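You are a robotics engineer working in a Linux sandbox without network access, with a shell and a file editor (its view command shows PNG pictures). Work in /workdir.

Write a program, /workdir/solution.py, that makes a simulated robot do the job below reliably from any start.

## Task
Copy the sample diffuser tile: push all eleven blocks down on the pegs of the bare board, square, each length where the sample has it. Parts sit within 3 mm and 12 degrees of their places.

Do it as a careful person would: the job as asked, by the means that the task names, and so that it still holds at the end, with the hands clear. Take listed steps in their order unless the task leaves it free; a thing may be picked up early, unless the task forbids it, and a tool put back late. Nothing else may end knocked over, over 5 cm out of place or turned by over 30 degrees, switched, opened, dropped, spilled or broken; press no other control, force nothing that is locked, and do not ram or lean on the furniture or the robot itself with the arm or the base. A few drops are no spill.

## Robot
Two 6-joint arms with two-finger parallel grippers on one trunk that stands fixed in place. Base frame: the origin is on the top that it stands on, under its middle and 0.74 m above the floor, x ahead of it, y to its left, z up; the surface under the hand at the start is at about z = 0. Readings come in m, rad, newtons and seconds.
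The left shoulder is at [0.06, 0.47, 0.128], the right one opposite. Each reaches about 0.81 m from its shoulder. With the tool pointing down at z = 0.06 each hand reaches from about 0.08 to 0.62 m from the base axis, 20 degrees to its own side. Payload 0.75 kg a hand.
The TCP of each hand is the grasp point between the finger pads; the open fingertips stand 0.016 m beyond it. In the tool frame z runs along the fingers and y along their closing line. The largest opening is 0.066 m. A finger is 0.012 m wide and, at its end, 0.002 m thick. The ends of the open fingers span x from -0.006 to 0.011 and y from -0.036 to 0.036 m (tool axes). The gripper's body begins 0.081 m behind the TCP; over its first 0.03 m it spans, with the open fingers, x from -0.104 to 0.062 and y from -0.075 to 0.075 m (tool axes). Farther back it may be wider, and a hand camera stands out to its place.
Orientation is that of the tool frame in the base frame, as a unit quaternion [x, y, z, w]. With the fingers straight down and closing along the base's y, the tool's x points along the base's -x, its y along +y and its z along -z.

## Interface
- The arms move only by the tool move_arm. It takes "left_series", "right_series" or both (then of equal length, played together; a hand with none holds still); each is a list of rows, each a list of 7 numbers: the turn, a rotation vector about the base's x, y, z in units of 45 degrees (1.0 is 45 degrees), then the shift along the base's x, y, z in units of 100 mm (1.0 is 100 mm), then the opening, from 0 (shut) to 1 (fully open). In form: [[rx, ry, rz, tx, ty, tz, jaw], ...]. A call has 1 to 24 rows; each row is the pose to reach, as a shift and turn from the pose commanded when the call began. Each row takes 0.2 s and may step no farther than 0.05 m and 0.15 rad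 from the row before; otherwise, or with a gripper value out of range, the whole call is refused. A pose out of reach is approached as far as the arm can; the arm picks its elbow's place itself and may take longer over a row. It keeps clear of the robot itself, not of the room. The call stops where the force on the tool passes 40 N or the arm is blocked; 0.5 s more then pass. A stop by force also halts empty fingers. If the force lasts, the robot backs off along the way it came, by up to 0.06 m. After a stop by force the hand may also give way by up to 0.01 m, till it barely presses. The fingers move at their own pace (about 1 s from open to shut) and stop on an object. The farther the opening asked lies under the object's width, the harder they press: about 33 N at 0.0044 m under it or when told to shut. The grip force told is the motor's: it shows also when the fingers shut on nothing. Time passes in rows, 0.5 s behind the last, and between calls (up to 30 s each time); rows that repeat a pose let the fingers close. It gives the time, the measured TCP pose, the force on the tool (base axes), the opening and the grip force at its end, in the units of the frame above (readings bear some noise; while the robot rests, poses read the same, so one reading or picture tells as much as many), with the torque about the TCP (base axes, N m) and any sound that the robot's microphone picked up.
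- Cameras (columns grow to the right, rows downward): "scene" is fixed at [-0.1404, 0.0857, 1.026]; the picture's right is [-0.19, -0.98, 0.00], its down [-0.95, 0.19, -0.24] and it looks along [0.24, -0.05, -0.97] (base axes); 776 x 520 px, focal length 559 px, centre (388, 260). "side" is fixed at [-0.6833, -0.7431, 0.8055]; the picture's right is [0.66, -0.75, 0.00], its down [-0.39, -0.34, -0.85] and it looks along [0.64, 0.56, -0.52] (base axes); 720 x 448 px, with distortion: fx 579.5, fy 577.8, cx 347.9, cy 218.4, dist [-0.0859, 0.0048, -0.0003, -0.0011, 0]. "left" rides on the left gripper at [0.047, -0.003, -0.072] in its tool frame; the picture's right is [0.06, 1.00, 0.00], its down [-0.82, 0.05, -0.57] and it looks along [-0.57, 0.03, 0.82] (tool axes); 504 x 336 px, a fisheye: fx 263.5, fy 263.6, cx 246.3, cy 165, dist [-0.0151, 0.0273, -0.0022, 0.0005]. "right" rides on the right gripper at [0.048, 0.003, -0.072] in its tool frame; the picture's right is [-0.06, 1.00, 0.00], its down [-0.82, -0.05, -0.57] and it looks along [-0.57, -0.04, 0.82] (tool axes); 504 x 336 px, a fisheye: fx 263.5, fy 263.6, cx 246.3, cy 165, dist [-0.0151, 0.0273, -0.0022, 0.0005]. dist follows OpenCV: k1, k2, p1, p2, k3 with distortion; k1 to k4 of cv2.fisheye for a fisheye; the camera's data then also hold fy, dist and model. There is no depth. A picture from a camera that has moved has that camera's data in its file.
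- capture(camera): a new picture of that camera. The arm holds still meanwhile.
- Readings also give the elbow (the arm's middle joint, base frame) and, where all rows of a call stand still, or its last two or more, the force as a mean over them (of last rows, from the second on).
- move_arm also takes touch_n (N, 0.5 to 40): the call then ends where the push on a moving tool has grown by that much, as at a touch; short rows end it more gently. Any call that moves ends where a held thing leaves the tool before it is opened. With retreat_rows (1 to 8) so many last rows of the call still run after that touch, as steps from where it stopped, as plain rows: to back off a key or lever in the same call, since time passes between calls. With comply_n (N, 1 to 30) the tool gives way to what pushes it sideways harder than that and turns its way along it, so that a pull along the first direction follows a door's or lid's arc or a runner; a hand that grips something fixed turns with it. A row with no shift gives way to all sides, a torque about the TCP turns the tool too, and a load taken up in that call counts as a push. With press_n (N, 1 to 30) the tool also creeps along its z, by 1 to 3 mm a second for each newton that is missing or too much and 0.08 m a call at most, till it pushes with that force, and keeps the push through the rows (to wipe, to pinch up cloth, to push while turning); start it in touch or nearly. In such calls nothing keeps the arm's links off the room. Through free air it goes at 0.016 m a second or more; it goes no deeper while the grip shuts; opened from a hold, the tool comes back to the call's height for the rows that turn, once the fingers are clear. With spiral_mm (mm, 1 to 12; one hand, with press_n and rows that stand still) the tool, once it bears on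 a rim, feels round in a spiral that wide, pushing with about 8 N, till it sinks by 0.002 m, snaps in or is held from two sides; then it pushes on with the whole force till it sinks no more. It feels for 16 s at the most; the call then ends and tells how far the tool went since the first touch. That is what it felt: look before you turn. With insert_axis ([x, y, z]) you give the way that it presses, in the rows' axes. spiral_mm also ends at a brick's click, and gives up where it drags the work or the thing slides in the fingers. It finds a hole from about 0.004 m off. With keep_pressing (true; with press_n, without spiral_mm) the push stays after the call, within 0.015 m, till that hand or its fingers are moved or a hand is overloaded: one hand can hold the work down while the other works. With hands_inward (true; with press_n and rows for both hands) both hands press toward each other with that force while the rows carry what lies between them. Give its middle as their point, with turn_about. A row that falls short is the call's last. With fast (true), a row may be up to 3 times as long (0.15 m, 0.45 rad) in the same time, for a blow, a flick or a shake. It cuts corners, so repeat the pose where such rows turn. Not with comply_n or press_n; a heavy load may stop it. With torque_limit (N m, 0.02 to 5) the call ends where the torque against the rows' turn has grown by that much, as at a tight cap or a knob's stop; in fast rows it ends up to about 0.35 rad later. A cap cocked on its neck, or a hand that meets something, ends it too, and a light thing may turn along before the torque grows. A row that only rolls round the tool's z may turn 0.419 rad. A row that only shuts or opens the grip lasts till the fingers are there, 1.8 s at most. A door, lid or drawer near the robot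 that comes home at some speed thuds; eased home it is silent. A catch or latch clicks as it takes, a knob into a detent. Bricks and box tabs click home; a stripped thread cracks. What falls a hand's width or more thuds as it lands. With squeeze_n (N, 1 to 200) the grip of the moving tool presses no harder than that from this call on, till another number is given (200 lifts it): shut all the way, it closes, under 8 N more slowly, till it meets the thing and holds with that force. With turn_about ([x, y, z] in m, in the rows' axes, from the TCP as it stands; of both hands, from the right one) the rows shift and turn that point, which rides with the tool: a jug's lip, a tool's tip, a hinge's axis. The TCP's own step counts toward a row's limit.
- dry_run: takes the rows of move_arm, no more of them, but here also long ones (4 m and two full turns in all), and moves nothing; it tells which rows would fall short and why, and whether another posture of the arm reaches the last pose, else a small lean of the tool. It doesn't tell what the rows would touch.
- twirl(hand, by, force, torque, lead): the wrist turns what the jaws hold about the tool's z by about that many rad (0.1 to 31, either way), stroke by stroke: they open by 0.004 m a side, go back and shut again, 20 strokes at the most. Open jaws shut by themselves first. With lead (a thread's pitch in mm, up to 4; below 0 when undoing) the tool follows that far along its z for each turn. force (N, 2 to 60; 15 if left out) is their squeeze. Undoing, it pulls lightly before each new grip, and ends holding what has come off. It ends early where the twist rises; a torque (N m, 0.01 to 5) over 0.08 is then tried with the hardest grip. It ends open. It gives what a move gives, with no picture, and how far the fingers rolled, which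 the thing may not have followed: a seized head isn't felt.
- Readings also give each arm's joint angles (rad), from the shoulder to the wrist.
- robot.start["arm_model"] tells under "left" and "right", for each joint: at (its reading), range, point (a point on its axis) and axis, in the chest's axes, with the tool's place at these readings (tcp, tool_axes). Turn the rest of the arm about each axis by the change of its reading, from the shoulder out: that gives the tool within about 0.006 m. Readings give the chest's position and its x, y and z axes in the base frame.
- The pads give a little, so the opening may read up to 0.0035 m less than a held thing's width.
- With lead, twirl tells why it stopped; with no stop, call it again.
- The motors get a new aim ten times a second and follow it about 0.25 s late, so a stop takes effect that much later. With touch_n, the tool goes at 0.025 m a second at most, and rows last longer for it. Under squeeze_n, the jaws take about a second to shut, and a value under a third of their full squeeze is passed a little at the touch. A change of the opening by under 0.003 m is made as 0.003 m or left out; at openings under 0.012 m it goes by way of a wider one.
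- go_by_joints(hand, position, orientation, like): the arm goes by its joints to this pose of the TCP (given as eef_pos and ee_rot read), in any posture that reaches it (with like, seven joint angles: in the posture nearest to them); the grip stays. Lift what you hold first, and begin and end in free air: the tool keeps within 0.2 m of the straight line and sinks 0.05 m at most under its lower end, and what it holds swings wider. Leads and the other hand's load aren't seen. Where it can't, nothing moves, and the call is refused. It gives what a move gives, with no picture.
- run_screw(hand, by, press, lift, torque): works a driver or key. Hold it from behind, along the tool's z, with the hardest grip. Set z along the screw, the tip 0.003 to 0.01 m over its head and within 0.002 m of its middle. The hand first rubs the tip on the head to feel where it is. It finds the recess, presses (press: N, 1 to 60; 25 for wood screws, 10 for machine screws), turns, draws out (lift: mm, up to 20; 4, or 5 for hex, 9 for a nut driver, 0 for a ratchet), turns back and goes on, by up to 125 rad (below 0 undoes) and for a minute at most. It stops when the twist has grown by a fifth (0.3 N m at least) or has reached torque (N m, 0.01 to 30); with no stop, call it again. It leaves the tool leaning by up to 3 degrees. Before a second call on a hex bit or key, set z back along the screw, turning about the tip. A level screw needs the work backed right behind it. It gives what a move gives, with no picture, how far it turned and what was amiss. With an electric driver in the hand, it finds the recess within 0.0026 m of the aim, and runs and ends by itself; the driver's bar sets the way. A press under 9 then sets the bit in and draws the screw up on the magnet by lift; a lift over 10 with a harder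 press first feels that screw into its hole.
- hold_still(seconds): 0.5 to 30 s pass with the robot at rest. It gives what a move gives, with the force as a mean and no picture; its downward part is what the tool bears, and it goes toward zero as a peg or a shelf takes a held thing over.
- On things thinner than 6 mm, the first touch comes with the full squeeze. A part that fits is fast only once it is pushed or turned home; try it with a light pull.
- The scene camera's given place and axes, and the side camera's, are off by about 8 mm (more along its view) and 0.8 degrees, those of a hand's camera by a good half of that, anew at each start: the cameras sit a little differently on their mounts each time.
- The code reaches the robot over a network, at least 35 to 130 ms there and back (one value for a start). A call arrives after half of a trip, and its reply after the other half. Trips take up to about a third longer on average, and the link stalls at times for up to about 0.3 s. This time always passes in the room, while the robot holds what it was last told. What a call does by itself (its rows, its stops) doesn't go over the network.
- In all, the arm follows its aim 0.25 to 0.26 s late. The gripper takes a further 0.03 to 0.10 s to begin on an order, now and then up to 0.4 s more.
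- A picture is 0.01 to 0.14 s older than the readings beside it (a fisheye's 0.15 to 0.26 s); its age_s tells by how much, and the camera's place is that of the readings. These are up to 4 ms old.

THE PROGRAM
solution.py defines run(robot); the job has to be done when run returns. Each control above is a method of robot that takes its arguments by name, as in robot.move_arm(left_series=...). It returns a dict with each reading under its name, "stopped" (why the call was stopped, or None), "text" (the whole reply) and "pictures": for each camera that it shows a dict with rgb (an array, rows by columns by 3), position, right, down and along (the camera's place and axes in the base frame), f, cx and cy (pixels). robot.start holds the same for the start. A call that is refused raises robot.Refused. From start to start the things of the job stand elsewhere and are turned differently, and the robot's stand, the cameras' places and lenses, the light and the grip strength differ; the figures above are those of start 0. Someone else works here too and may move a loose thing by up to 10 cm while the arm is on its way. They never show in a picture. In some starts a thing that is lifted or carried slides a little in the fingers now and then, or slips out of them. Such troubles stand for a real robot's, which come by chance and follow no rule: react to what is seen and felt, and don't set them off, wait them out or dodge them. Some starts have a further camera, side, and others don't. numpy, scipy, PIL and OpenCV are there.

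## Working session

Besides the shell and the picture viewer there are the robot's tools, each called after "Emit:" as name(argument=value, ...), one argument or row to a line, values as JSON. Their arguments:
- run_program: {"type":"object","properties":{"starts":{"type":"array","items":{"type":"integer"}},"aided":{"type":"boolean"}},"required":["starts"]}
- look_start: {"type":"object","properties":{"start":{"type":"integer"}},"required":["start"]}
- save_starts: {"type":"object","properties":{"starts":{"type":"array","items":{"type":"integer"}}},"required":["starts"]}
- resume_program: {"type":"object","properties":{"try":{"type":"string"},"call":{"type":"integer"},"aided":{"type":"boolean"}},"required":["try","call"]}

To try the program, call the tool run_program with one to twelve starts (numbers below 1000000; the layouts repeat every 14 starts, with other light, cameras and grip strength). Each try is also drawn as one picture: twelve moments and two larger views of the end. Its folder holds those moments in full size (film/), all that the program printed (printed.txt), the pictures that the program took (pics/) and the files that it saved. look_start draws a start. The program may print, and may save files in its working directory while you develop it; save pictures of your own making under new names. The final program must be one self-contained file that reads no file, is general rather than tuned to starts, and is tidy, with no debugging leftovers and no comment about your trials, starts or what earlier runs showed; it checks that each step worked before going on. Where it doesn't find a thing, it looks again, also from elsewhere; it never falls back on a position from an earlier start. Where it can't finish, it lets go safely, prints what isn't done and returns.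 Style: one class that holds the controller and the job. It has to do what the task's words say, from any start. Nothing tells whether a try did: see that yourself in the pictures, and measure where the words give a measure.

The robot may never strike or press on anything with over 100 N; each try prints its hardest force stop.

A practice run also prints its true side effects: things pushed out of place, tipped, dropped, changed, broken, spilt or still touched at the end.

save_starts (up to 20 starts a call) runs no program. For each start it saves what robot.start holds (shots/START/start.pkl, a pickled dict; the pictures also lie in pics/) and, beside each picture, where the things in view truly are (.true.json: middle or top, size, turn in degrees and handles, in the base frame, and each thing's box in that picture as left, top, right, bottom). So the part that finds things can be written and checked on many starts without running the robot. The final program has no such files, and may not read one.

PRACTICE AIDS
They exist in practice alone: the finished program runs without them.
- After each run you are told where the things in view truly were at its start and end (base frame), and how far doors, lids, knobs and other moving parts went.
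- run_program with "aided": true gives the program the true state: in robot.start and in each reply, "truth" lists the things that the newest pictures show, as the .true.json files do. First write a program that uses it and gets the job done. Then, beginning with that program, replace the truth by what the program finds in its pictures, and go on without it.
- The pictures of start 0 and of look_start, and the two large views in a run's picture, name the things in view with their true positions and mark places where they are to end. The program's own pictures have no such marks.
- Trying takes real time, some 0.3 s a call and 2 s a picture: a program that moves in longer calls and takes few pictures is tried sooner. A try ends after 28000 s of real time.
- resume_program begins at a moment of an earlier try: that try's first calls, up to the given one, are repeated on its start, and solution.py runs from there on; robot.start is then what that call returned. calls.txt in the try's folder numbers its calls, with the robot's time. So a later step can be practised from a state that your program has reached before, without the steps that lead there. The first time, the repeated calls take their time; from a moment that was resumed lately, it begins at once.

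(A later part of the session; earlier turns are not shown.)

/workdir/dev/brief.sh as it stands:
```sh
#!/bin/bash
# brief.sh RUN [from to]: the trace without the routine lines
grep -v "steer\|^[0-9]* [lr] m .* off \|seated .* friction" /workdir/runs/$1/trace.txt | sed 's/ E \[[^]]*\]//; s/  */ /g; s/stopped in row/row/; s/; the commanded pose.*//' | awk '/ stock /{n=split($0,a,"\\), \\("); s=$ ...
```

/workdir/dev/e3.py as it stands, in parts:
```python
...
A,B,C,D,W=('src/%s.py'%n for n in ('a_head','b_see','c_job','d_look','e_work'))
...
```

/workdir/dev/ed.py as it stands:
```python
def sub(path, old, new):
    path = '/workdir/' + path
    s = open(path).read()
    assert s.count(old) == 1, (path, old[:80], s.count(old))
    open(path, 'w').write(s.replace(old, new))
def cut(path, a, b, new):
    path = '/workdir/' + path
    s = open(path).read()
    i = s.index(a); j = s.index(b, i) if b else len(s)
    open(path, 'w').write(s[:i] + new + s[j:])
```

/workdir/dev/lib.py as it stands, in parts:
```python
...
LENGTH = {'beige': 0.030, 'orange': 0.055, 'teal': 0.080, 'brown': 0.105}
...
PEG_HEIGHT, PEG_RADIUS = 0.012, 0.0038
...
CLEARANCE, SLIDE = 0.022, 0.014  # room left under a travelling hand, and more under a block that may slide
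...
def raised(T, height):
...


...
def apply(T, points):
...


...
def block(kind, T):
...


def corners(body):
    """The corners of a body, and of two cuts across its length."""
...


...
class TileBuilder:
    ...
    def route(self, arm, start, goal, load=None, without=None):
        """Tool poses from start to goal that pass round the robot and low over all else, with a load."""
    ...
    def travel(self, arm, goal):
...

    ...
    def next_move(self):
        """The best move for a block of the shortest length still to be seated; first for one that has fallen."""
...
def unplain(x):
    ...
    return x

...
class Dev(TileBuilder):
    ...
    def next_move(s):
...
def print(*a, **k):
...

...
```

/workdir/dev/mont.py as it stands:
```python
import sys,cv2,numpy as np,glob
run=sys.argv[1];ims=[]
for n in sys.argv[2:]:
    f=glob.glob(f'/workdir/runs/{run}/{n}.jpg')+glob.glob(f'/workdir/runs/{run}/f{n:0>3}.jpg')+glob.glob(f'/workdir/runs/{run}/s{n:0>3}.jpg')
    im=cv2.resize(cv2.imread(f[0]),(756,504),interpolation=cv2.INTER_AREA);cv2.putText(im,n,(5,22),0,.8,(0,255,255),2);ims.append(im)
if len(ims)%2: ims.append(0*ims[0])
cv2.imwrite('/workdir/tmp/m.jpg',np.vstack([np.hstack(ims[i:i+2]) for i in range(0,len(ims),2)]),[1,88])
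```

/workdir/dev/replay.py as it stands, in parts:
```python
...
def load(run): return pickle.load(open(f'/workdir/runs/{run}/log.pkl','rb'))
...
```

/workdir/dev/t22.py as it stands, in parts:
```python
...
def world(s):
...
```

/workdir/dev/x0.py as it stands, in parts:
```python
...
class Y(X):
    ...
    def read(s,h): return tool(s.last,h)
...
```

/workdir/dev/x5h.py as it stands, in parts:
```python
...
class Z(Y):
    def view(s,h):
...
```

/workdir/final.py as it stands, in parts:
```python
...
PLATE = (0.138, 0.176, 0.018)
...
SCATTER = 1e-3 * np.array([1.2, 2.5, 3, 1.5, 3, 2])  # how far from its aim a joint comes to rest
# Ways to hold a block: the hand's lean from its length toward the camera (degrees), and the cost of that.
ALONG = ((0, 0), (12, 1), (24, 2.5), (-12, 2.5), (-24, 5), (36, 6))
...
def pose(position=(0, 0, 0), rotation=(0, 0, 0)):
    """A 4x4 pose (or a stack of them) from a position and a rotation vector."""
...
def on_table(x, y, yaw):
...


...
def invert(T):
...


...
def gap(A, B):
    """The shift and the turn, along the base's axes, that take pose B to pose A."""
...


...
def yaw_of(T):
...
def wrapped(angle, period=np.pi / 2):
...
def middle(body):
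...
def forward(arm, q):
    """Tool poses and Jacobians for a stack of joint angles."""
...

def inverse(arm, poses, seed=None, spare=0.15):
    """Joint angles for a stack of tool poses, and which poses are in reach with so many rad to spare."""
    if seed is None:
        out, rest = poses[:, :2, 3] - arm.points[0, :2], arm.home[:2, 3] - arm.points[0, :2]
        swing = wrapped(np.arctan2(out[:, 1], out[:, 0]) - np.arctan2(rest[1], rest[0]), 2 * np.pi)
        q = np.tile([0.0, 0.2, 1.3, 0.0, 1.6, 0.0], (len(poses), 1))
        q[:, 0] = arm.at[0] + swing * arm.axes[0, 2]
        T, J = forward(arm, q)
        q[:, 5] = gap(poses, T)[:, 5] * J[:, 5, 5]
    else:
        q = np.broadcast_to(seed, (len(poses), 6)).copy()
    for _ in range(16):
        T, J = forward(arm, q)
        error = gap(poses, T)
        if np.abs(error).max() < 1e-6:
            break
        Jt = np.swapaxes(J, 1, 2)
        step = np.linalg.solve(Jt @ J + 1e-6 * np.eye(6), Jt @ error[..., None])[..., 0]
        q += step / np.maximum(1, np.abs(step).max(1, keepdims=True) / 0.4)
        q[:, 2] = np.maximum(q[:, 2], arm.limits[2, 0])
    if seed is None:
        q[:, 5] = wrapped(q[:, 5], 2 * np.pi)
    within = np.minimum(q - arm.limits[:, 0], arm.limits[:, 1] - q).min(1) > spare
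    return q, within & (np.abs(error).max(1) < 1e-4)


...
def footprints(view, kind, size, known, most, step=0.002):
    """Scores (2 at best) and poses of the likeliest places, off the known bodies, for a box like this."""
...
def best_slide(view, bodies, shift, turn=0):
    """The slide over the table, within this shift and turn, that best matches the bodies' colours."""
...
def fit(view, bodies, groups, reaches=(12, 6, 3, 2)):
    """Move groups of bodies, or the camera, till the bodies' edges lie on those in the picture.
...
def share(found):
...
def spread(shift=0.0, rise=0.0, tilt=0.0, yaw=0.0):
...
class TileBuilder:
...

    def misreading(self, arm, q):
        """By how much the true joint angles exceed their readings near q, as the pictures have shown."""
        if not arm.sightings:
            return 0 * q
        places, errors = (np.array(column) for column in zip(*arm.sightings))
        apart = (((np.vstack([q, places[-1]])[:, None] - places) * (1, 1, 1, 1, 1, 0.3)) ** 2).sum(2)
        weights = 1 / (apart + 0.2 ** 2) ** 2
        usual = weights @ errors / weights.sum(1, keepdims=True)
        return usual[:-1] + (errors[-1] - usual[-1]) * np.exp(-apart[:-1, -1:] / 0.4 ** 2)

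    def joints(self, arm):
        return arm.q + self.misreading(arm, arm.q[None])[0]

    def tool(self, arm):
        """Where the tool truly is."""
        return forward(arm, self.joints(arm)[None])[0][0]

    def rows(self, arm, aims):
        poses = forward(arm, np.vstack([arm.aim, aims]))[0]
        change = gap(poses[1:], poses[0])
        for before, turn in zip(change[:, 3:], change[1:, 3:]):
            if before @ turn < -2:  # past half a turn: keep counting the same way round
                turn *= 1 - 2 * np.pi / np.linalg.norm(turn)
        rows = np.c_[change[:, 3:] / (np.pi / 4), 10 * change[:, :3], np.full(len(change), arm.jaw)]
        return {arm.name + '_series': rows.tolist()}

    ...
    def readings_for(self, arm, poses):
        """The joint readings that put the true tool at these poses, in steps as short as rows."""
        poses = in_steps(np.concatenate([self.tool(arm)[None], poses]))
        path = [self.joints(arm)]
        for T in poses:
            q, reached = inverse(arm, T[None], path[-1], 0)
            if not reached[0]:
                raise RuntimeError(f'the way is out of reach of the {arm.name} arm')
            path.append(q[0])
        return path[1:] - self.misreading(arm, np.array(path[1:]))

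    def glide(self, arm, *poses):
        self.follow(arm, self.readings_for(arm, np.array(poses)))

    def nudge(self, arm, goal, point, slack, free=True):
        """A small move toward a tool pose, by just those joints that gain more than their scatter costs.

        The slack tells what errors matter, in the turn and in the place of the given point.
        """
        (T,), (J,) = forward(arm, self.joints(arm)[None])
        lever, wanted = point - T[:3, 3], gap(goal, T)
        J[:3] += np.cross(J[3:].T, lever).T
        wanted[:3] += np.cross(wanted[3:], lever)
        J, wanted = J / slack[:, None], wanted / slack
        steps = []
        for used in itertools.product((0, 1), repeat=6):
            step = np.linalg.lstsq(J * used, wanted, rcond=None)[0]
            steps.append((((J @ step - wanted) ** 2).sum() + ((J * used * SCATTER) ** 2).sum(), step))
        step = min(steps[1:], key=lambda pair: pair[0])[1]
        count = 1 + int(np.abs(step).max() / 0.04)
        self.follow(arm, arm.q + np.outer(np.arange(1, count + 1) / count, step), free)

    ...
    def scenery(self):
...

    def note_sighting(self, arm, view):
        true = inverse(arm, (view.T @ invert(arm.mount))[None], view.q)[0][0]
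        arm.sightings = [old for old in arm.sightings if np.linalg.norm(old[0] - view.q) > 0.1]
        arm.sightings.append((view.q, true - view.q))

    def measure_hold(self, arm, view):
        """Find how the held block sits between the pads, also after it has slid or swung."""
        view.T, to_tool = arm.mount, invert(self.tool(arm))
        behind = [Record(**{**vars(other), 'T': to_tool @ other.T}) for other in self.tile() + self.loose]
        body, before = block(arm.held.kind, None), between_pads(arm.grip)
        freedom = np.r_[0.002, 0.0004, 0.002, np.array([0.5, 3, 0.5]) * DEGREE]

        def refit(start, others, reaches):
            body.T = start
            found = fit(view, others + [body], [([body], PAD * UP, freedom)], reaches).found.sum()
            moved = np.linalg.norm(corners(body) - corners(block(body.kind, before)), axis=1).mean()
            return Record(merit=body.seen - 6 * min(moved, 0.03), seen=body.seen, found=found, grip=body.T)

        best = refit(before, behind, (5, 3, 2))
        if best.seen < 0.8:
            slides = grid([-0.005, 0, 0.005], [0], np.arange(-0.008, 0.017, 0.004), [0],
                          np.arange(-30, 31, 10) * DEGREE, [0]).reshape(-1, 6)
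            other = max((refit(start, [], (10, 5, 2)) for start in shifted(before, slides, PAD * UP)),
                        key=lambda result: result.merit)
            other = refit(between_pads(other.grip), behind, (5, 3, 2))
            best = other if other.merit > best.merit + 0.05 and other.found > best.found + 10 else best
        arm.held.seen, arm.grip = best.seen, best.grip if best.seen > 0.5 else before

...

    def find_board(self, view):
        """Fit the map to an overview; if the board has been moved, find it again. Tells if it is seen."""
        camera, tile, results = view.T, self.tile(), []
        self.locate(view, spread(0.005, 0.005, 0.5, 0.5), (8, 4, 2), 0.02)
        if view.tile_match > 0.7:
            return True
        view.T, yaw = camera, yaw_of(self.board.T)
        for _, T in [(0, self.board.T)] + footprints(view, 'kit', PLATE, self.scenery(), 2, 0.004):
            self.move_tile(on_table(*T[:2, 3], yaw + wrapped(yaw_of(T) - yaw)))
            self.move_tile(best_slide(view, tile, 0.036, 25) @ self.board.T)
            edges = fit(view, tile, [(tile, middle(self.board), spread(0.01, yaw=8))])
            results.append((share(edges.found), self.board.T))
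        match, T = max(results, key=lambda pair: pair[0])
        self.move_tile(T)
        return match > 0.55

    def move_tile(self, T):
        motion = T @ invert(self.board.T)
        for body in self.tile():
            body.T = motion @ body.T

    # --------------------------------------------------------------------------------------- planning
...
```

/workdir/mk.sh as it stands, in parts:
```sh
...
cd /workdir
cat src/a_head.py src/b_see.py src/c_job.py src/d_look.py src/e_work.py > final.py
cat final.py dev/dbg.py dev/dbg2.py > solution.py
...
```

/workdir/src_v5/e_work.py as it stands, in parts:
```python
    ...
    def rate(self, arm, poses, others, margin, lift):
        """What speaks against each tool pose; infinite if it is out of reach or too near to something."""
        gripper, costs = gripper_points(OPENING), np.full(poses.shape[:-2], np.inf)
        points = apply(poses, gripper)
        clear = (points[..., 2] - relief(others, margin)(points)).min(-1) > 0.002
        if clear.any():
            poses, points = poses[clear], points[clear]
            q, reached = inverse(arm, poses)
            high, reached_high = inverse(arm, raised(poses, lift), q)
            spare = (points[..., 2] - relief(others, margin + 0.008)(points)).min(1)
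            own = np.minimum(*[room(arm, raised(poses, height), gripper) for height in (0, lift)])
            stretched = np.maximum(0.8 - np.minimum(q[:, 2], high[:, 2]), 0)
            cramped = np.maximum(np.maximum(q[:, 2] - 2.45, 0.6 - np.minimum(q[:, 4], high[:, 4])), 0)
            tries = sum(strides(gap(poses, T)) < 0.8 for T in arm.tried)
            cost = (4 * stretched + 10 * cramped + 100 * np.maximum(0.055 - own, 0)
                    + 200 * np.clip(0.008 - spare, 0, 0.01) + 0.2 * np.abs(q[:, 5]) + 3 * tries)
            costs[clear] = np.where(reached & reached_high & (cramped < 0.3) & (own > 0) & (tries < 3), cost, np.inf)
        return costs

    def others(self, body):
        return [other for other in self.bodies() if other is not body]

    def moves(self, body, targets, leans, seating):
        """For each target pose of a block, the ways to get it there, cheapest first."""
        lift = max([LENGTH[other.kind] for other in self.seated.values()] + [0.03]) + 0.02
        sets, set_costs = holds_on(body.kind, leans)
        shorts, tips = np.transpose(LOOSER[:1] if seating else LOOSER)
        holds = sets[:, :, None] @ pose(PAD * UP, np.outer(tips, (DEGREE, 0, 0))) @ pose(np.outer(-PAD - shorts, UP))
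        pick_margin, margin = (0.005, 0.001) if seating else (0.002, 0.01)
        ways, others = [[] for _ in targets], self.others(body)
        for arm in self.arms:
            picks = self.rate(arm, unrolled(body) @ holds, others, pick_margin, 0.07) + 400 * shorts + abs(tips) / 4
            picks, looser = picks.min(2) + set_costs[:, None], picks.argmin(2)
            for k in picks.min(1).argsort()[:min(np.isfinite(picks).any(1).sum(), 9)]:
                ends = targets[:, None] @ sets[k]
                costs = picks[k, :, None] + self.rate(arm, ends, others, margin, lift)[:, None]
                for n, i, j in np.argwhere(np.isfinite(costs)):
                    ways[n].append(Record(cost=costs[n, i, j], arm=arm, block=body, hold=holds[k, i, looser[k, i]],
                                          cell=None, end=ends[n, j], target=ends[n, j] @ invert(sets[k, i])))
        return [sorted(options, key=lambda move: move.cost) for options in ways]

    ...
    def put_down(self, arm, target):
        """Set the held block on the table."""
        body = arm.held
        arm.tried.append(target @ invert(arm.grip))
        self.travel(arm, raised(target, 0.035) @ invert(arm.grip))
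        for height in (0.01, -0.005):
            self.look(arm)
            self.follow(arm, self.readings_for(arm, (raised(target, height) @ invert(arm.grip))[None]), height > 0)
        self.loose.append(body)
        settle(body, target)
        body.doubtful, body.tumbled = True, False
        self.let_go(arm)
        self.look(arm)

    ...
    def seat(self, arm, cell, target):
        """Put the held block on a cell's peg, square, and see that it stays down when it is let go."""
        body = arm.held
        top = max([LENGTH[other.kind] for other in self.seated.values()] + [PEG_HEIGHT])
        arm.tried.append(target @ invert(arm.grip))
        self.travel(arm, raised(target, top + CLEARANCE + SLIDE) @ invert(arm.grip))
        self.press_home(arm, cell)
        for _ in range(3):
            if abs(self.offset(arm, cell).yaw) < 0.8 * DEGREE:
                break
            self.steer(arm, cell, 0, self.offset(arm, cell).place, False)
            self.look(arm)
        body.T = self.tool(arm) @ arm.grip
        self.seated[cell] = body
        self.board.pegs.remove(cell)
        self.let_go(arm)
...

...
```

```bash
cd /workdir/dev; cat > t69.py <<'EOF'
from replay import *
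R=[]
for p in sorted(glob.glob('/workdir/runs/03[012]_*')):
    run=os.path.basename(p); D=load(run); best=(0,0); rows=[]
    for n in sorted(D['states']):
        for a in unplain(D['states'][n])['arms']:
            if a.sightings: rows.append(np.r_[a.sightings[-1][0],a.sightings[-1][1]])
    rows=np.unique(np.array(rows),axis=0); k=np.abs(rows[:,8]).argmax()
    builtins.print(run,'min elbow %.2f'%rows[:,2].min(),'worst elbow err %.2f at %.2f'%(rows[k,8],rows[k,2]),'rms',np.sqrt((rows[:,6:]**2).mean(0))*1e3)
EOF
python3 t69.py
```

```text
030_start54 min elbow 0.80 worst elbow err 0.07 at 1.07 rms [36.81 23.92 38.74 65.4  48.26 31.26]
030_start55 min elbow 0.77 worst elbow err 0.05 at 0.77 rms [15.77 18.06 18.57 28.44 10.28 32.24]
030_start56 min elbow 0.41 worst elbow err 0.05 at 0.41 rms [20.59 15.77 18.15 61.02 28.95 10.92]
030_start57 min elbow 0.77 worst elbow err -0.05 at 0.96 rms [26.45 17.21 20.61 37.27 14.89 55.32]
030_start58 min elbow 0.52 worst elbow err 0.11 at 0.52 rms [13.97 14.1  17.69 36.05 43.76 46.69]
030_start59 min elbow 0.63 worst elbow err -0.09 at 0.63 rms [20.92 35.13 36.96 54.16 42.08 38.82]
030_start60 min elbow 0.73 worst elbow err 0.09 at 0.84 rms [12.11 14.07 18.55 37.13 15.58 32.14]
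030_start61 min elbow 0.79 worst elbow err 0.10 at 0.79 rms [10.18 24.23 39.48 23.18 48.06 33.54]
030_start62 min elbow 0.65 worst elbow err 0.08 at 0.69 rms [ 9.   15.54 23.21 35.77 20.85 56.88]
030_start63 min elbow 0.36 worst elbow err 0.12 at 0.36 rms [20.06 18.51 26.11 29.71 20.88 63.37]
030_start64 min elbow 0.73 worst elbow err 0.07 at 0.73 rms [16.64 18.24 23.42 23.15 16.42 50.  ]
030_start65 min elbow 0.57 worst elbow err 0.17 at 1.16 rms [17.43 24.59 41.49 30.04 45.23 46.56]
031_start0 min elbow 0.69 worst elbow err -0.08 at 1.09 rms [23.45 19.24 24.25 62.86 29.53 20.82]
031_start1 min elbow 0.79 worst elbow err 0.07 at 0.79 rms [29.56 17.99 22.04 43.69 15.27 57.51]
031_start2 min elbow 0.73 worst elbow err 0.04 at 1.23 rms [13.88 14.44 15.04 33.81 44.05 41.74]
031_start3 min elbow 0.58 worst elbow err -0.20 at 0.58 rms [21.82 33.25 38.55 54.18 36.58 50.33]
031_start4 min elbow 0.61 worst elbow err 0.14 at 0.69 rms [12.6  27.1  40.16 34.81 26.58 34.49]
031_start5 min elbow 0.79 worst elbow err -0.12 at 1.07 rms [13.89 24.03 40.99 22.76 52.17 31.59]
031_start6 min elbow 0.51 worst elbow err 0.15 at 0.51 rms [ 9.63 24.53 40.36 36.34 25.86 64.46]
031_start7 min elbow 0.50 worst elbow err -0.06 at 1.48 rms [21.95 15.94 15.85 31.23 13.52 61.34]
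031_start8 min elbow 0.87 worst elbow err 0.07 at 0.87 rms [18.47 14.66 17.88 40.4  24.43 49.32]
031_start9 min elbow 0.56 worst elbow err 0.17 at 0.56 rms [16.59 31.53 53.22 36.53 51.54 46.93]
032_start0 min elbow 0.75 worst elbow err -0.08 at 1.09 rms [18.84 20.94 25.49 59.24 29.26 19.98]
032_start1 min elbow 0.78 worst elbow err -0.12 at 1.24 rms [32.2  27.   36.15 45.08 16.72 60.32]
032_start2 min elbow 0.45 worst elbow err -0.14 at 2.07 rms [21.36 24.32 31.91 36.72 44.62 45.09]
032_start3 min elbow 0.54 worst elbow err -0.35 at 0.54 rms [31.54 37.24 42.96 58.29 38.75 59.87]
032_start4 min elbow 0.41 worst elbow err -0.09 at 0.63 rms [15.44 19.55 27.92 36.67 23.31 31.15]
032_start5 min elbow 0.84 worst elbow err 0.08 at 0.86 rms [15.24 17.46 28.04 19.6  41.88 30.  ]
032_start6 min elbow 0.49 worst elbow err 0.11 at 0.50 rms [ 9.06 21.24 31.29 36.66 21.77 60.9 ]
032_start7 min elbow 0.56 worst elbow err -0.04 at 2.08 rms [19.06 12.97 14.37 31.01 11.71 59.94]
032_start8 min elbow 0.70 worst elbow err 0.07 at 0.70 rms [19.32 14.75 18.75 26.18 22.18 43.7 ]
032_start9 min elbow 0.56 worst elbow err -0.15 at 0.85 rms [19.03 33.16 56.57 34.58 53.27 49.9 ]
```

```bash
cd /workdir; grep -n "joints(\|misreading(" src/*.py dev/dbg*.py; cat > tmp/e.py <<'EOF'
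import sys; sys.path.insert(0,'/workdir/dev')
from ed import *
import glob
def f(text):
    return [p[len('/workdir/'):] for p in sorted(glob.glob('/workdir/src/*.py')) if text in open(p).read()][0]
p=f('def misreading')
cut(p, '    def misreading(self, arm, q):', '    def rows(self', '''    def misreading(self, arm, q):
        """The errors of the joints and of the arm's place near these readings, as the pictures have shown."""
        if not arm.sightings:
            return np.zeros(9)
        places, errors = (np.array(column) for column in zip(*arm.sightings))
        apart = (((np.array([q, places[-1]])[:, None] - places) * (1, 1, 1, 1, 1, 0.3)) ** 2).sum(2)
        weights = 1 / (apart + 0.2 ** 2) ** 2
        here, latest = weights @ errors / weights.sum(1, keepdims=True)
        return here + (errors[-1] - latest) * np.exp(-apart[0, -1] / 0.4 ** 2)

    def tool(self, arm):
        """Where the tool truly is."""
        return corrected(arm, arm.q, self.misreading(arm, arm.q))[0]

''')
cut(p, '        path = [self.joints(arm)]', '    def glide(', '''        q, path = arm.q, []
        for T in np.repeat(poses, 2, axis=0):
            error = self.misreading(arm, q)
            (q,), (reached,) = inverse(arm, (pose(-error[6:]) @ T)[None], q + error[:6], 0)
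            if not reached:
                raise RuntimeError(f'the way is out of reach of the {arm.name} arm')
            q = q - error[:6]
            path.append(q)
        return np.array(path[1::2])

''')
sub(p, '''        (T,), (J,) = forward(arm, self.joints(arm)[None])
''', '''        T, J = corrected(arm, arm.q, self.misreading(arm, arm.q))
''')
sub(p, '''        step = min(steps[1:], key=lambda pair: pair[0])[1]
''', '''        step = min(steps[1:], key=lambda pair: pair[0])[1]
        step /= max(1, np.abs(step).max() / 0.25)
''')
sub(f('def inverse(arm'), 'def inverse(arm', '''def corrected(arm, q, error):
    """The tool's pose and Jacobian when the joints, and then the arm's place, are off by these errors."""
    (T,), (J,) = forward(arm, (q + error[:6])[None])
    return pose(error[6:]) @ T, J


def inverse(arm''')
p=f('def note_sighting')
cut(p, '    def note_sighting(self', '    def measure_hold', '''    def note_sighting(self, arm, view):
        """Note the likeliest errors that put the hand camera where a view has it."""
        error = np.zeros(9)
        for _ in range(4):
            T, J = corrected(arm, view.q, error)
            J = np.c_[J, np.eye(6, 3)] * MISREADING
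            error = MISREADING * (np.linalg.pinv(J) @ (gap(view.T @ invert(arm.mount), T) + J @ (error / MISREADING)))
        arm.sightings = [old for old in arm.sightings if np.linalg.norm(old[0] - view.q) > 0.1] + [(view.q, error)]

''')
sub('src/a_head.py', '''# Ways to hold a block''', '''MISREADING = np.repeat([0.035, 0.005], [6, 3])  # how far off the joints (rad) and the arm's place (m) may be
# Ways to hold a block''')
p=f('def find_board')
cut(p, '    def find_board(self', '    def move_tile', '''    def find_board(self, view):
        """Find the board in an overview, also if it has been moved. Tells whether it is seen."""
        tile, before = self.tile(), self.board.T

        def match():
            return share(fit(view, tile, [(tile, middle(self.board), spread(0.01, yaw=8))]).found), self.board.T

        results = [match()]
        if results[0][0] < 0.75:
            for _, T in [(0, before)] + footprints(view, 'kit', PLATE, self.scenery(), 2, 0.004):
                self.move_tile(on_table(*T[:2, 3], yaw_of(before) + wrapped(yaw_of(T) - yaw_of(before))))
                self.move_tile(best_slide(view, tile, 0.036, 25) @ self.board.T)
                results.append(match())
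        best, T = max(results, key=lambda pair: pair[0])
        self.move_tile(T if best > 0.55 else before)
        if np.linalg.norm(gap(self.board.T, before)[:3]) > 0.01:
            for arm in self.arms:  # the later sightings may have taken the board's move for the hand's
                del arm.sightings[1:]
        return best > 0.55

''')
EOF
python3 tmp/e.py && ./mk.sh; grep -n "joints(" final.py; awk 'length>120' final.py
```

```text
src/c_job.py:35:    def misreading(self, arm, q):
src/c_job.py:45:    def joints(self, arm):
src/c_job.py:46:        return arm.q + self.misreading(arm, arm.q[None])[0]
src/c_job.py:50:        return forward(arm, self.joints(arm)[None])[0][0]
src/c_job.py:85:                return self.take_readings(self.robot.go_by_joints(
src/c_job.py:112:        path = [self.joints(arm)]
src/c_job.py:118:        return path[1:] - self.misreading(arm, np.array(path[1:]))
src/c_job.py:128:        (T,), (J,) = forward(arm, self.joints(arm)[None])
816:                return self.take_readings(self.robot.go_by_joints(
```

```bash
cd /workdir/dev; cat > t70.py <<'EOF'
from t22 import *
def one(s):
    j=world(s);out=[]; j.make_way=lambda arm=None:None
    try:
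        while len(j.seated)<11:
            m=j.next_move();c=m.cell
            top=max([LENGTH[o.kind] for o in j.seated.values()]+[PEG_HEIGHT])
            q,ok=inverse(m.arm,np.array([raised(m.end,top+CLEARANCE+SLIDE),raised(m.block.T@m.hold,.07)]),spare=0)
            load=apply(invert(m.hold)@invert(m.block.T),corners(m.block))
            way=j.route(m.arm,m.block.T@m.hold,raised(m.end,top+CLEARANCE+SLIDE),load,m.block); e=inverse(m.arm,way,spare=0)
            m.block.T=m.target
            if c is not None: j.loose.remove(m.block);j.seated[c]=m.block;j.board.pegs.remove(c)
            if e[0][:,2].min()<.8 or c is None: out.append('%s%s%s/%.1f e%.2f w%.2f'%(m.arm.name[0],m.block.kind[:2],c,m.cost,q[:,2].min(),e[0][:,2].min()))
    except RuntimeError as e: out.append(str(e))
    return s,out
from multiprocessing import Pool
cv2.setNumThreads(1)
with Pool(2) as p:
    for r in p.imap(one,range(14)): builtins.print(*r)
EOF
python3 t70.py
```

```text
0 ['rbr5/0.2 e0.80 w0.80', 'lbr2/4.8 e0.50 w0.50']
1 ['lbr5/0.0 e0.79 w0.79']
2 ['rbr2/1.6 e0.60 w0.60']
3 ['lte10/0.9 e0.58 w0.58', 'lbr5/1.2 e0.79 w0.79']
4 ['lbr5/1.2 e0.67 w0.67']
5 ['lbr5/1.2 e0.78 w0.78']
6 ['lbr5/4.0 e0.68 w0.68']
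7 ['lte10/1.3 e0.55 w0.55']
8 []
9 ['lbr5/4.6 e0.52 w0.52']
10 []
11 ['lbr5/0.1 e0.70 w0.70']
12 ['lbe11/7.6 e0.75 w0.75', 'rte0/0.0 e0.72 w0.72']
13 []
```

```bash
cd /workdir; cat > tmp/e.py <<'EOF'
import sys; sys.path.insert(0,'/workdir/dev')
from ed import *
p='src/e_work.py'
sub(p, '''            costs[clear] = np.where(reached & reached_high & (cramped < 0.3) & (own > 0) & (tries < 3), cost, np.inf)
''', '''            usable = reached & reached_high & (stretched < 0.45) & (cramped < 0.3) & (own > 0) & (tries < 3)
            costs[clear] = np.where(usable, cost, np.inf)
''')
sub(p, '''        lift = max([LENGTH[other.kind] for other in self.seated.values()] + [0.03]) + 0.02
''', '''        lift = self.hover() if seating else 0.06
''')
sub(p, '''    def others(self, body):''', '''    def hover(self):
        """How high over its place a block has to be brought to clear the pegs and the seated blocks."""
        return max([LENGTH[body.kind] for body in self.seated.values()] + [PEG_HEIGHT]) + CLEARANCE + SLIDE

    def others(self, body):''')
sub(p, '''        top = max([LENGTH[other.kind] for other in self.seated.values()] + [PEG_HEIGHT])
        arm.tried.append(target @ invert(arm.grip))
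        self.travel(arm, raised(target, top + CLEARANCE + SLIDE) @ invert(arm.grip))
''', '''        arm.tried.append(target @ invert(arm.grip))
        self.travel(arm, raised(target, self.hover()) @ invert(arm.grip))
''')
EOF
python3 tmp/e.py && ./mk.sh; cd dev; python3 t70.py; echo '{}' > drops.txt; echo '{0:[3,7],1:[0,5,9],2:[1,6,10],3:[2,4,8]}' > shifts.txt
```

```text
0 []
1 ['lbr5/0.0 e0.79 w0.79']
2 ['rbr2/2.1 e0.60 w0.60']
3 ['lte10/1.3 e0.58 w0.58', 'lbr5/1.2 e0.79 w0.79']
4 ['lbr5/1.7 e0.67 w0.67']
5 ['lbr5/1.2 e0.78 w0.78']
6 ['lbr5/4.5 e0.68 w0.68']
7 []
8 []
9 ['lbr5/5.2 e0.52 w0.52']
10 []
11 []
12 []
13 []
```

Emit:
run_program(
  starts=[2,3,0,17,21,23],
  aided=true,
)

```text
start 2: the program ran to its end; ended at 79 s after 50 calls; force stops 0; side effects: df block is still touched; picture: runs/033_start2/film.png
truly, at the start (base frame, m): pegged diffuser board middle [0.158, 0.051, 0.015], turned -74.0 degrees; medium diffuser block middle [0.027, 0.12, 0.028], turned -117.0 degrees; short diffuser block middle [0.078, -0.257, 0.015], turned -95.0 degrees; long diffuser block middle [0.123, -0.137, 0.04], turned -109.0 degrees; short diffuser block middle [0.113, 0.313, 0.015], turned -129.0 degrees; short diffuser block middle [0.145, -0.23, 0.015], turned -96.0 degrees; extra long diffuser block middle [0.127, 0.243, 0.053], turned -65.0 degrees; long diffuser block middle [0.239, 0.234, 0.04], turned -72.0 degrees; long diffuser block middle [-0.021, -0.17, 0.04], turned -73.0 degrees; short diffuser block middle [0.313, 0.28, 0.015], turned -72.0 degrees; extra long diffuser block middle [0.191, -0.133, 0.053], turned -81.0 degrees; medium diffuser block middle [0.163, -0.301, 0.028], turned -83.0 degrees; sample sign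 middle [0.49, -0.141, 0.107], turned -103.0 degrees; sample diffuser tile middle [0.377, 0.121, 0.062], turned -101.0 degrees; offcuts carton middle [0.5, 0.458, 0.06], turned -86.0 degrees
truly, at the end (base frame, m): pegged diffuser board middle [0.159, 0.05, 0.015], turned -74.0 degrees; medium diffuser block middle [0.027, 0.12, 0.028], turned -117.0 degrees; short diffuser block middle [0.103, 0.085, 0.093], turned -64.0 degrees; long diffuser block middle [0.123, -0.137, 0.04], turned -109.0 degrees; short diffuser block middle [0.113, 0.313, 0.015], turned -129.0 degrees; short diffuser block middle [0.145, -0.23, 0.015], turned -96.0 degrees; extra long diffuser block middle [0.127, 0.243, 0.053], turned -65.0 degrees; long diffuser block middle [0.239, 0.234, 0.04], turned -72.0 degrees; long diffuser block middle [-0.021, -0.17, 0.04], turned -73.0 degrees; short diffuser block middle [0.144, 0.105, 0.033], turned 16.0 degrees; extra long diffuser block middle [0.191, -0.133, 0.053], turned -81.0 degrees; medium diffuser block middle [0.163, -0.301, 0.028], turned -83.0 degrees; sample diffuser tile middle [0.377, 0.121, 0.062], turned -101.0 degrees; offcuts carton middle [0.5, 0.458, 0.06], turned -86.0 degrees; sample sign middle [0.49, -0.141, 0.107], turned -103.0 degrees
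Trouble: the board is not where it was
Trouble: the way is out of reach of the right arm
Trouble: the way is out of reach of the right arm
Trouble: the way is out of reach of the right arm
Trouble: the way is out of reach of the right arm
Trouble: the way is out of reach of the right arm
Trouble: the way is out of reach of the right arm
Trouble: the way is out of reach of the right arm
Not done: 3 beige still to be seated.
Not done: 2 orange still to be seated.
Not done: 3 teal still to be seated.
Not done: 2 brown still to be seated.
Trouble: the way is out of reach of the right arm
Trouble: the way is out of reach of the right arm
Trouble: the way is out of reach of the right arm

start 3: the program ran to its end; ended at 598 s after 522 calls; force stops 0; side effects: none; picture: runs/033_start3/film.png
truly, at the start (base frame, m): pegged diffuser board middle [0.159, -0.049, 0.015], turned -114.0 degrees; medium diffuser block middle [0.002, 0.092, 0.028], turned -124.0 degrees; short diffuser block middle [0.136, -0.329, 0.015], turned -110.0 degrees; long diffuser block middle [0.002, -0.117, 0.04], turned -64.0 degrees; short diffuser block middle [0.098, 0.246, 0.015], turned -97.0 degrees; short diffuser block middle [0.204, -0.375, 0.015], turned -86.0 degrees; extra long diffuser block middle [0.095, 0.153, 0.053], turned -97.0 degrees; long diffuser block middle [0.174, 0.111, 0.04], turned -97.0 degrees; long diffuser block middle [0.03, -0.213, 0.04], turned -83.0 degrees; short diffuser block middle [0.219, 0.215, 0.015], turned -96.0 degrees; extra long diffuser block middle [0.233, -0.266, 0.053], turned -91.0 degrees; medium diffuser block middle [0.2, -0.209, 0.028], turned -76.0 degrees; sample diffuser tile middle [0.4, 0.008, 0.062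], turned -126.0 degrees; offcuts carton middle [0.5, 0.408, 0.06], turned -86.0 degrees; sample sign middle [0.393, -0.321, 0.107], turned -109.0 degrees
truly, at the end (base frame, m): pegged diffuser board middle [0.167, -0.043, 0.015], turned -112.0 degrees; medium diffuser block middle [0.152, 0.024, 0.046], turned 69.0 degrees; short diffuser block middle [0.188, 0.011, 0.033], turned -112.0 degrees; long diffuser block middle [0.124, -0.047, 0.058], turned 158.0 degrees; short diffuser block middle [0.138, -0.01, 0.033], turned 158.0 degrees; short diffuser block middle [0.11, -0.082, 0.033], turned 70.0 degrees; extra long diffuser block middle [0.173, -0.025, 0.071], turned -112.0 degrees; long diffuser block middle [0.223, -0.003, 0.058], turned -112.0 degrees; long diffuser block middle [0.146, -0.096, 0.058], turned -19.0 degrees; short diffuser block middle [0.209, -0.039, 0.033], turned -112.0 degrees; extra long diffuser block middle [0.195, -0.074, 0.071], turned 68.0 degrees; medium diffuser block middle [0.181, -0.11, 0.046], turned 159.0 degrees; sample sign middle [0.393, -0.321, 0.107], turned -109.0 degrees; offcuts carton middle [0.5, 0.408, 0.06], turned -86.0 degrees
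Trouble: the block slipped out of the hand
Trouble: the board is not where it was
Trouble: the block slipped out of the hand
Trouble: the beige block is not as it was
Trouble: the board is not where it was
Trouble: the board is not where it was
Trouble: the board is not where it was

start 0: the program ran to its end; ended at 475 s after 416 calls; force stops 0; side effects: none; picture: runs/033_start0/film.png
truly, at the start (base frame, m): pegged diffuser board middle [0.162, -0.006, 0.015], turned -65.0 degrees; medium diffuser block middle [0.02, 0.186, 0.028], turned -102.0 degrees; short diffuser block middle [0.089, -0.236, 0.015], turned -75.0 degrees; long diffuser block middle [0.25, -0.155, 0.04], turned -76.0 degrees; short diffuser block middle [0.128, 0.216, 0.015], turned -99.0 degrees; short diffuser block middle [0.175, -0.326, 0.015], turned -75.0 degrees; extra long diffuser block middle [0.026, 0.094, 0.053], turned -103.0 degrees; long diffuser block middle [0.211, 0.199, 0.04], turned -89.0 degrees; long diffuser block middle [0.003, -0.237, 0.04], turned -72.0 degrees; short diffuser block middle [0.238, 0.269, 0.015], turned -118.0 degrees; extra long diffuser block middle [0.111, -0.159, 0.053], turned -73.0 degrees; medium diffuser block middle [0.206, -0.226, 0.028], turned -109.0 degrees; sample diffuser tile middle [0.391, -0.04, 0.062], turned -83.0 degrees; sample sign middle [0.441, -0.312, 0.107], turned -100.0 degrees; offcuts carton middle [0.5, 0.408, 0.06], turned -86.0 degrees
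truly, at the end (base frame, m): pegged diffuser board middle [0.163, -0.006, 0.015], turned -66.0 degrees; medium diffuser block middle [0.221, -0.042, 0.046], turned -155.0 degrees; short diffuser block middle [0.139, 0.046, 0.033], turned -155.0 degrees; long diffuser block middle [0.186, -0.057, 0.058], turned -66.0 degrees; short diffuser block middle [0.19, 0.027, 0.033], turned -66.0 degrees; short diffuser block middle [0.12, -0.004, 0.033], turned -65.0 degrees; extra long diffuser block middle [0.155, 0.012, 0.071], turned 114.0 degrees; long diffuser block middle [0.174, 0.063, 0.058], turned -65.0 degrees; long diffuser block middle [0.136, -0.038, 0.058], turned -65.0 degrees; short diffuser block middle [0.151, -0.073, 0.033], turned -66.0 degrees; extra long diffuser block middle [0.205, -0.008, 0.071], turned -65.0 degrees; medium diffuser block middle [0.104, 0.03, 0.046], turned -156.0 degrees; sample sign middle [0.441, -0.312, 0.107], turned -100.0 degrees; offcuts carton middle [0.5, 0.408, 0.06], turned -86.0 degrees
Trouble: the board is not where it was
Trouble: the teal block is not as it was
Trouble: the board is not where it was

start 17: the program ran to its end; ended at 377 s after 354 calls; force stops 0; side effects: none; picture: runs/033_start17/film.png
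truly, at the start (base frame, m): pegged diffuser board middle [0.159, -0.049, 0.015], turned -114.0 degrees; medium diffuser block middle [0.002, 0.092, 0.028], turned -124.0 degrees; short diffuser block middle [0.136, -0.329, 0.015], turned -110.0 degrees; long diffuser block middle [0.002, -0.117, 0.04], turned -64.0 degrees; short diffuser block middle [0.098, 0.246, 0.015], turned -97.0 degrees; short diffuser block middle [0.204, -0.375, 0.015], turned -86.0 degrees; extra long diffuser block middle [0.095, 0.153, 0.053], turned -97.0 degrees; long diffuser block middle [0.174, 0.111, 0.04], turned -97.0 degrees; long diffuser block middle [0.03, -0.213, 0.04], turned -83.0 degrees; short diffuser block middle [0.219, 0.215, 0.015], turned -96.0 degrees; extra long diffuser block middle [0.233, -0.266, 0.053], turned -91.0 degrees; medium diffuser block middle [0.2, -0.209, 0.028], turned -76.0 degrees; sample diffuser tile middle [0.4, 0.008, 0.062], turned -126.0 degrees; offcuts carton middle [0.5, 0.408, 0.06], turned -86.0 degrees; sample sign middle [0.393, -0.321, 0.107], turned -109.0 degrees
truly, at the end (base frame, m): pegged diffuser board middle [0.159, -0.051, 0.015], turned -114.0 degrees; medium diffuser block middle [0.148, 0.017, 0.046], turned 66.0 degrees; short diffuser block middle [0.102, -0.088, 0.033], turned 156.0 degrees; long diffuser block middle [0.117, -0.053, 0.058], turned 66.0 degrees; short diffuser block middle [0.202, -0.05, 0.033], turned -114.0 degrees; short diffuser block middle [0.133, -0.019, 0.033], turned -114.0 degrees; extra long diffuser block middle [0.167, -0.033, 0.071], turned -113.0 degrees; long diffuser block middle [0.217, -0.014, 0.058], turned -114.0 degrees; long diffuser block middle [0.136, -0.104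, 0.058], turned -24.0 degrees; short diffuser block middle [0.183, 0.001, 0.033], turned -114.0 degrees; extra long diffuser block middle [0.186, -0.084, 0.071], turned -114.0 degrees; medium diffuser block middle [0.171, -0.119, 0.046], turned -114.0 degrees; sample sign middle [0.393, -0.321, 0.107], turned -109.0 degrees; offcuts carton middle [0.5, 0.408, 0.06], turned -86.0 degrees
Trouble: the block slipped out of the hand

start 21: the program ran to its end; ended at 206 s after 143 calls; force stops 0; side effects: none; picture: runs/033_start21/film.png
truly, at the start (base frame, m): pegged diffuser board middle [0.175, -0.04, 0.015], turned -102.0 degrees; medium diffuser block middle [0.009, 0.102, 0.028], turned -98.0 degrees; short diffuser block middle [-0.026, -0.327, 0.015], turned -134.0 degrees; long diffuser block middle [0.172, -0.209, 0.04], turned -89.0 degrees; short diffuser block middle [0.124, 0.311, 0.015], turned -70.0 degrees; short diffuser block middle [0.31, -0.287, 0.015], turned -74.0 degrees; extra long diffuser block middle [0.15, 0.118, 0.053], turned -127.0 degrees; long diffuser block middle [0.108, 0.188, 0.04], turned -107.0 degrees; long diffuser block middle [0.034, -0.196, 0.04], turned -93.0 degrees; short diffuser block middle [0.305, 0.222, 0.015], turned -74.0 degrees; extra long diffuser block middle [0.241, -0.26, 0.053], turned -59.0 degrees; medium diffuser block middle [0.12, -0.266, 0.028], turned -83.0 degrees; sample diffuser tile middle [0.417, 0.072, 0.062], turned -58.0 degrees; sample sign middle [0.453, -0.326, 0.107], turned -99.0 degrees; offcuts carton middle [0.5, 0.408, 0.06], turned -86.0 degrees
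truly, at the end (base frame, m): pegged diffuser board middle [0.174, -0.041, 0.015], turned -101.0 degrees; medium diffuser block middle [0.009, 0.102, 0.028], turned -98.0 degrees; short diffuser block middle [0.126, -0.089, 0.033], turned 78.0 degrees; long diffuser block middle [0.297, -0.18, 0.04], turned -135.0 degrees; short diffuser block middle [0.216, -0.031, 0.033], turned -102.0 degrees; short diffuser block middle [0.186, 0.014, 0.033], turned 169.0 degrees; extra long diffuser block middle [0.203, 0.176, 0.053], turned -134.0 degrees; long diffuser block middle [0.108, 0.188, 0.04], turned -107.0 degrees; long diffuser block middle [0.034, -0.196, 0.04], turned -93.0 degrees; short diffuser block middle [0.394, 0.269, 0.015], turned -77.0 degrees; extra long diffuser block middle [0.241, -0.26, 0.053], turned -59.0 degrees; medium diffuser block middle [0.12, -0.266, 0.028], turned -83.0 degrees; sample sign middle [0.453, -0.326, 0.107], turned -99.0 degrees; offcuts carton middle [0.5, 0.408, 0.06], turned -86.0 degrees
Trouble: the beige block is not as it was
Trouble: no beige block can be brought to its place
Trouble: no beige block can be brought to its place
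Trouble: no beige block can be brought to its place
Trouble: no beige block can be brought to its place
Trouble: no beige block can be brought to its place
Trouble: no beige block can be brought to its place
Trouble: no beige block can be brought to its place
Trouble: no beige block can be brought to its place
Not done: 1 beige still to be seated.
Not done: 2 orange still to be seated.
Not done: 3 teal still to be seated.
Not done: 2 brown still to be seated.

start 23: the program ran to its end; ended at 361 s after 350 calls; force stops 0; side effects: none; picture: runs/033_start23/film.png
truly, at the start (base frame, m): pegged diffuser board middle [0.174, -0.034, 0.015], turned -77.0 degrees; medium diffuser block middle [0.139, 0.161, 0.028], turned -95.0 degrees; short diffuser block middle [-0.012, -0.27, 0.015], turned -130.0 degrees; long diffuser block middle [0.186, -0.203, 0.04], turned -106.0 degrees; short diffuser block middle [0.093, 0.225, 0.015], turned -119.0 degrees; short diffuser block middle [0.204, -0.266, 0.015], turned -105.0 degrees; extra long diffuser block middle [0.007, 0.092, 0.053], turned -127.0 degrees; long diffuser block middle [0.251, 0.159, 0.04], turned -72.0 degrees; long diffuser block middle [-0.012, -0.16, 0.04], turned -46.0 degrees; short diffuser block middle [0.314, 0.247, 0.015], turned -96.0 degrees; extra long diffuser block middle [0.242, -0.2, 0.053], turned -90.0 degrees; medium diffuser block middle [0.103, -0.275, 0.028], turned -86.0 degrees; sample diffuser tile middle [0.386, 0.011, 0.062], turned -65.0 degrees; sample sign middle [0.484, -0.237, 0.107], turned -90.0 degrees; offcuts carton middle [0.5, 0.408, 0.06], turned -86.0 degrees
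truly, at the end (base frame, m): pegged diffuser board middle [0.175, -0.032, 0.015], turned -78.0 degrees; medium diffuser block middle [0.126, 0.016, 0.046], turned -78.0 degrees; short diffuser block middle [0.151, -0.096, 0.033], turned -168.0 degrees; long diffuser block middle [0.187, -0.088, 0.058], turned 102.0 degrees; short diffuser block middle [0.208, -0.006, 0.033], turned -168.0 degrees; short diffuser block middle [0.134, -0.022, 0.033], turned 12.0 degrees; extra long diffuser block middle [0.171, -0.014, 0.071], turned 12.0 degrees; long diffuser block middle [0.2, 0.032, 0.058], turned -78.0 degrees; long diffuser block middle [0.142, -0.059, 0.058], turned 12.0 degrees; short diffuser block middle [0.163, 0.024, 0.033], turned -78.0 degrees; extra long diffuser block middle [0.217, -0.042, 0.071], turned -78.0 degrees; medium diffuser block middle [0.224, -0.08, 0.046], turned -78.0 degrees; offcuts carton middle [0.5, 0.408, 0.06], turned -86.0 degrees; sample sign middle [0.484, -0.237, 0.107], turned -90.0 degrees
```

```bash
cd /workdir; dev/brief.sh 033_start21 | grep -v "dry_run\|pick err" | cut -c1-150 | head -40; grep -c dry_run runs/033_start21/trace.txt; dev/brief.sh 033_start2 | tail -22 | head -12; ls runs/033_start21/s*.jpg
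```

```text
5 stock 11: 'be', 302, -270, 15)]
7 l m 0.95/674 b0.96 F [-0. 4. -1.] 0.2s
10 r m 0.76/630 b0.97 F [-1. -2. -2.] 0.5s
12 r m 0.00/0 b0.00 F [ 0. 0. -1.] 0.1s
15 l m 0.00/0 b0.00 F [2. 0. 2.] 0.1s
pattern te be br or be br - te or be te be scenery 17 carton [array([505., 405.])] mounts [array([-3.23, 4.6 , 0.11]), array([-6.8 , -0.61, 4.49])]
== move left beige [313.52 223.12] cell 1 cost 2.2 pitch 0 tip 0 0.8s
18 stock 11: 'be', 346, 243, 15)]
Trouble: the beige block is not as it was
21 stock 10: 'be', 313, -286, 15)]
23 r m 0.96/545 b0.99 F [-2. -3. -1.] 0.1s
23 stock 10: 'be', 313, -286, 15)]
26 l m 0.97/645 b0.98 F [-2. 4. -2.] 0.1s
26 stock 11: 'be*', 372, 56, 14)]
== move left brown [156.39 120.43] cell None cost 0.2 pitch 0 tip 0 2.8s
 target [210. 180. 0.] axis [0. 0. 1.]
34 gripped 0.035 33.5
36 l m 0.72/140 b0.92 held 0.91 foot [ 0.22 0.16 100.82] low 38.6 F [ 1. -2. 0.] 0.2s
38 l m 0.67/122 b0.91 held 0.94 foot [ 0.23 0.16 100.77] low 11.4 F [ 0. -0. 1.] 0.2s
42 l m 0.88/303 b0.96 F [-0. -1. -2.] 0.1s
== move right teal [ 175.63 -208.7 ] cell None cost 0.1 pitch 0 tip 0 2.3s
 target [ 300. -180. 0.] axis [0. 0. 1.]
51 gripped 0.0349 33.1
53 r m 1.00/185 b1.00 held 0.99 foot [ 0.56 -0.54 76.61] low 30.4 F [-2. -1. -2.] 0.1s
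55 r m 0.99/175 b0.99 held 0.99 foot [ 0.57 -0.57 76.6 ] low 10.2 F [ 1. -0. 1.] 0.1s
59 r m 0.93/348 b0.99 F [-1. 0. -0.] 0.1s
== move right beige [ 314.02 -288.03] cell 4 cost 4.6 pitch 0 tip 0 1.1s
68 gripped 0.035 33.1
83 r m 0.96/477 b0.97 F [ 0. -0. -2.] 0.1s
== move right beige [ -24.42 -325.81] cell 11 cost 7.4 pitch 24 tip 0 1.0s
91 gripped 0.035 33.1
108 r m 0.99/482 b0.99 F [ 1. -0. -1.] 0.1s
== move left beige [131.12 318.02] cell 1 cost 8.0 pitch 0 tip 0 0.9s
117 gripped 0.0355 32.7
133 l m 0.90/590 b0.91 F [ 1. -0. -2.] 0.1s
Trouble: no beige block can be brought to its place
136 stock 8: 'be*', 374, 57, 17 'te', 302, -180, 40)]
Trouble: no beige block can be brought to its place
137 stock 8: 'be*', 374, 57, 17 'te', 302, -180, 40)]
Trouble: no beige block can be brought to its place
0
38 l m 0.97/705 b0.96 F [-0. 1. -2.] 0.1s
== move right beige [ 90.68 -258.98] cell 9 cost 5.2 pitch 0 tip 0 0.6s
42 r m 0.96/428 b0.83 pick err [ 0.34 -0.72 70.4 -0.77 0.29 0.12] seen 0.99 hole -0.00 F [ 0. -1. 1.] 0.1s
44 r m 0.96/456 b0.00 pick err [-0.23 -0.15 29.37 -0.09 0.16 0.07] seen 0.99 hole -0.02 F [-0. -0. 0.] 0.1s
46 r m 0.96/472 b0.00 pick err [ 0.46 -0.47 -0.5 -0.18 0.02 -0.19] seen 0.99 hole -0.02 F [1. 1. 1.] 0.1s
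47 gripped 0.0354 29.4
shift [-11.35 35.47 0. 0. 0. 10.8 ]
Trouble: the board is not where it was
Trouble: the way is out of reach of the right arm
Trouble: the way is out of reach of the right arm
Trouble: the way is out of reach of the right arm
Trouble: the way is out of reach of the right arm
runs/033_start21/s005.jpg
runs/033_start21/s018.jpg
runs/033_start21/s021.jpg
runs/033_start21/s023.jpg
runs/033_start21/s026.jpg
runs/033_start21/s136.jpg
runs/033_start21/s137.jpg
runs/033_start21/s138.jpg
runs/033_start21/s139.jpg
runs/033_start21/s140.jpg
runs/033_start21/s141.jpg
runs/033_start21/s142.jpg
```

```bash
cd /workdir/dev; python3 mont.py 033_start21 s018 s021 s026 s136; grep stock ../runs/033_start21/trace.txt | head -6 | cut -c1-330
```

```text
5 stock [('br', 146, 134, 52), ('be', -34, -309, 15), ('or', 112, -249, 27), ('te', 104, 205, 40), ('te', 27, -179, 40), ('be', 121, 330, 15), ('be', 303, 239, 15), ('te', 165, -192, 40), ('or', 5, 120, 27), ('br', 233, -244, 52), ('be', 302, -270, 15)]
18 stock [('br', 156, 120, 52), ('be', -23, -325, 15), ('or', 124, -266, 27), ('te', 113, 191, 40), ('te', 37, -195, 40), ('be', 132, 315, 15), ('te', 176, -209, 40), ('or', 16, 104, 27), ('br', 244, -260, 52), ('be', 313, -286, 15), ('be', 346, 243, 15)]
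21 stock [('br', 156, 120, 52), ('be', -23, -325, 15), ('or', 124, -266, 27), ('te', 113, 191, 40), ('te', 37, -195, 40), ('be', 132, 315, 15), ('te', 176, -209, 40), ('or', 16, 104, 27), ('br', 244, -260, 52), ('be', 313, -286, 15)]
23 stock [('br', 156, 121, 52), ('be', -23, -325, 15), ('or', 124, -267, 27), ('te', 114, 191, 40), ('te', 37, -195, 40), ('be', 132, 315, 15), ('te', 176, -209, 40), ('or', 16, 104, 27), ('br', 244, -260, 52), ('be', 313, -286, 15)]
26 stock [('br', 156, 120, 52), ('be', -23, -325, 15), ('or', 123, -266, 27), ('te', 114, 191, 40), ('te', 37, -195, 40), ('be', 131, 315, 15), ('te', 176, -209, 40), ('or', 16, 104, 27), ('br', 246, -261, 53), ('be', 313, -286, 15), ('be*', 372, 56, 14)]
136 stock [('or', 123, -266, 27), ('te', 115, 191, 40), ('te', 37, -195, 40), ('or', 14, 107, 28), ('br', 245, -261, 53), ('be*', 374, 57, 17), ('br', 211, 179, 52), ('te', 302, -180, 40)]
```

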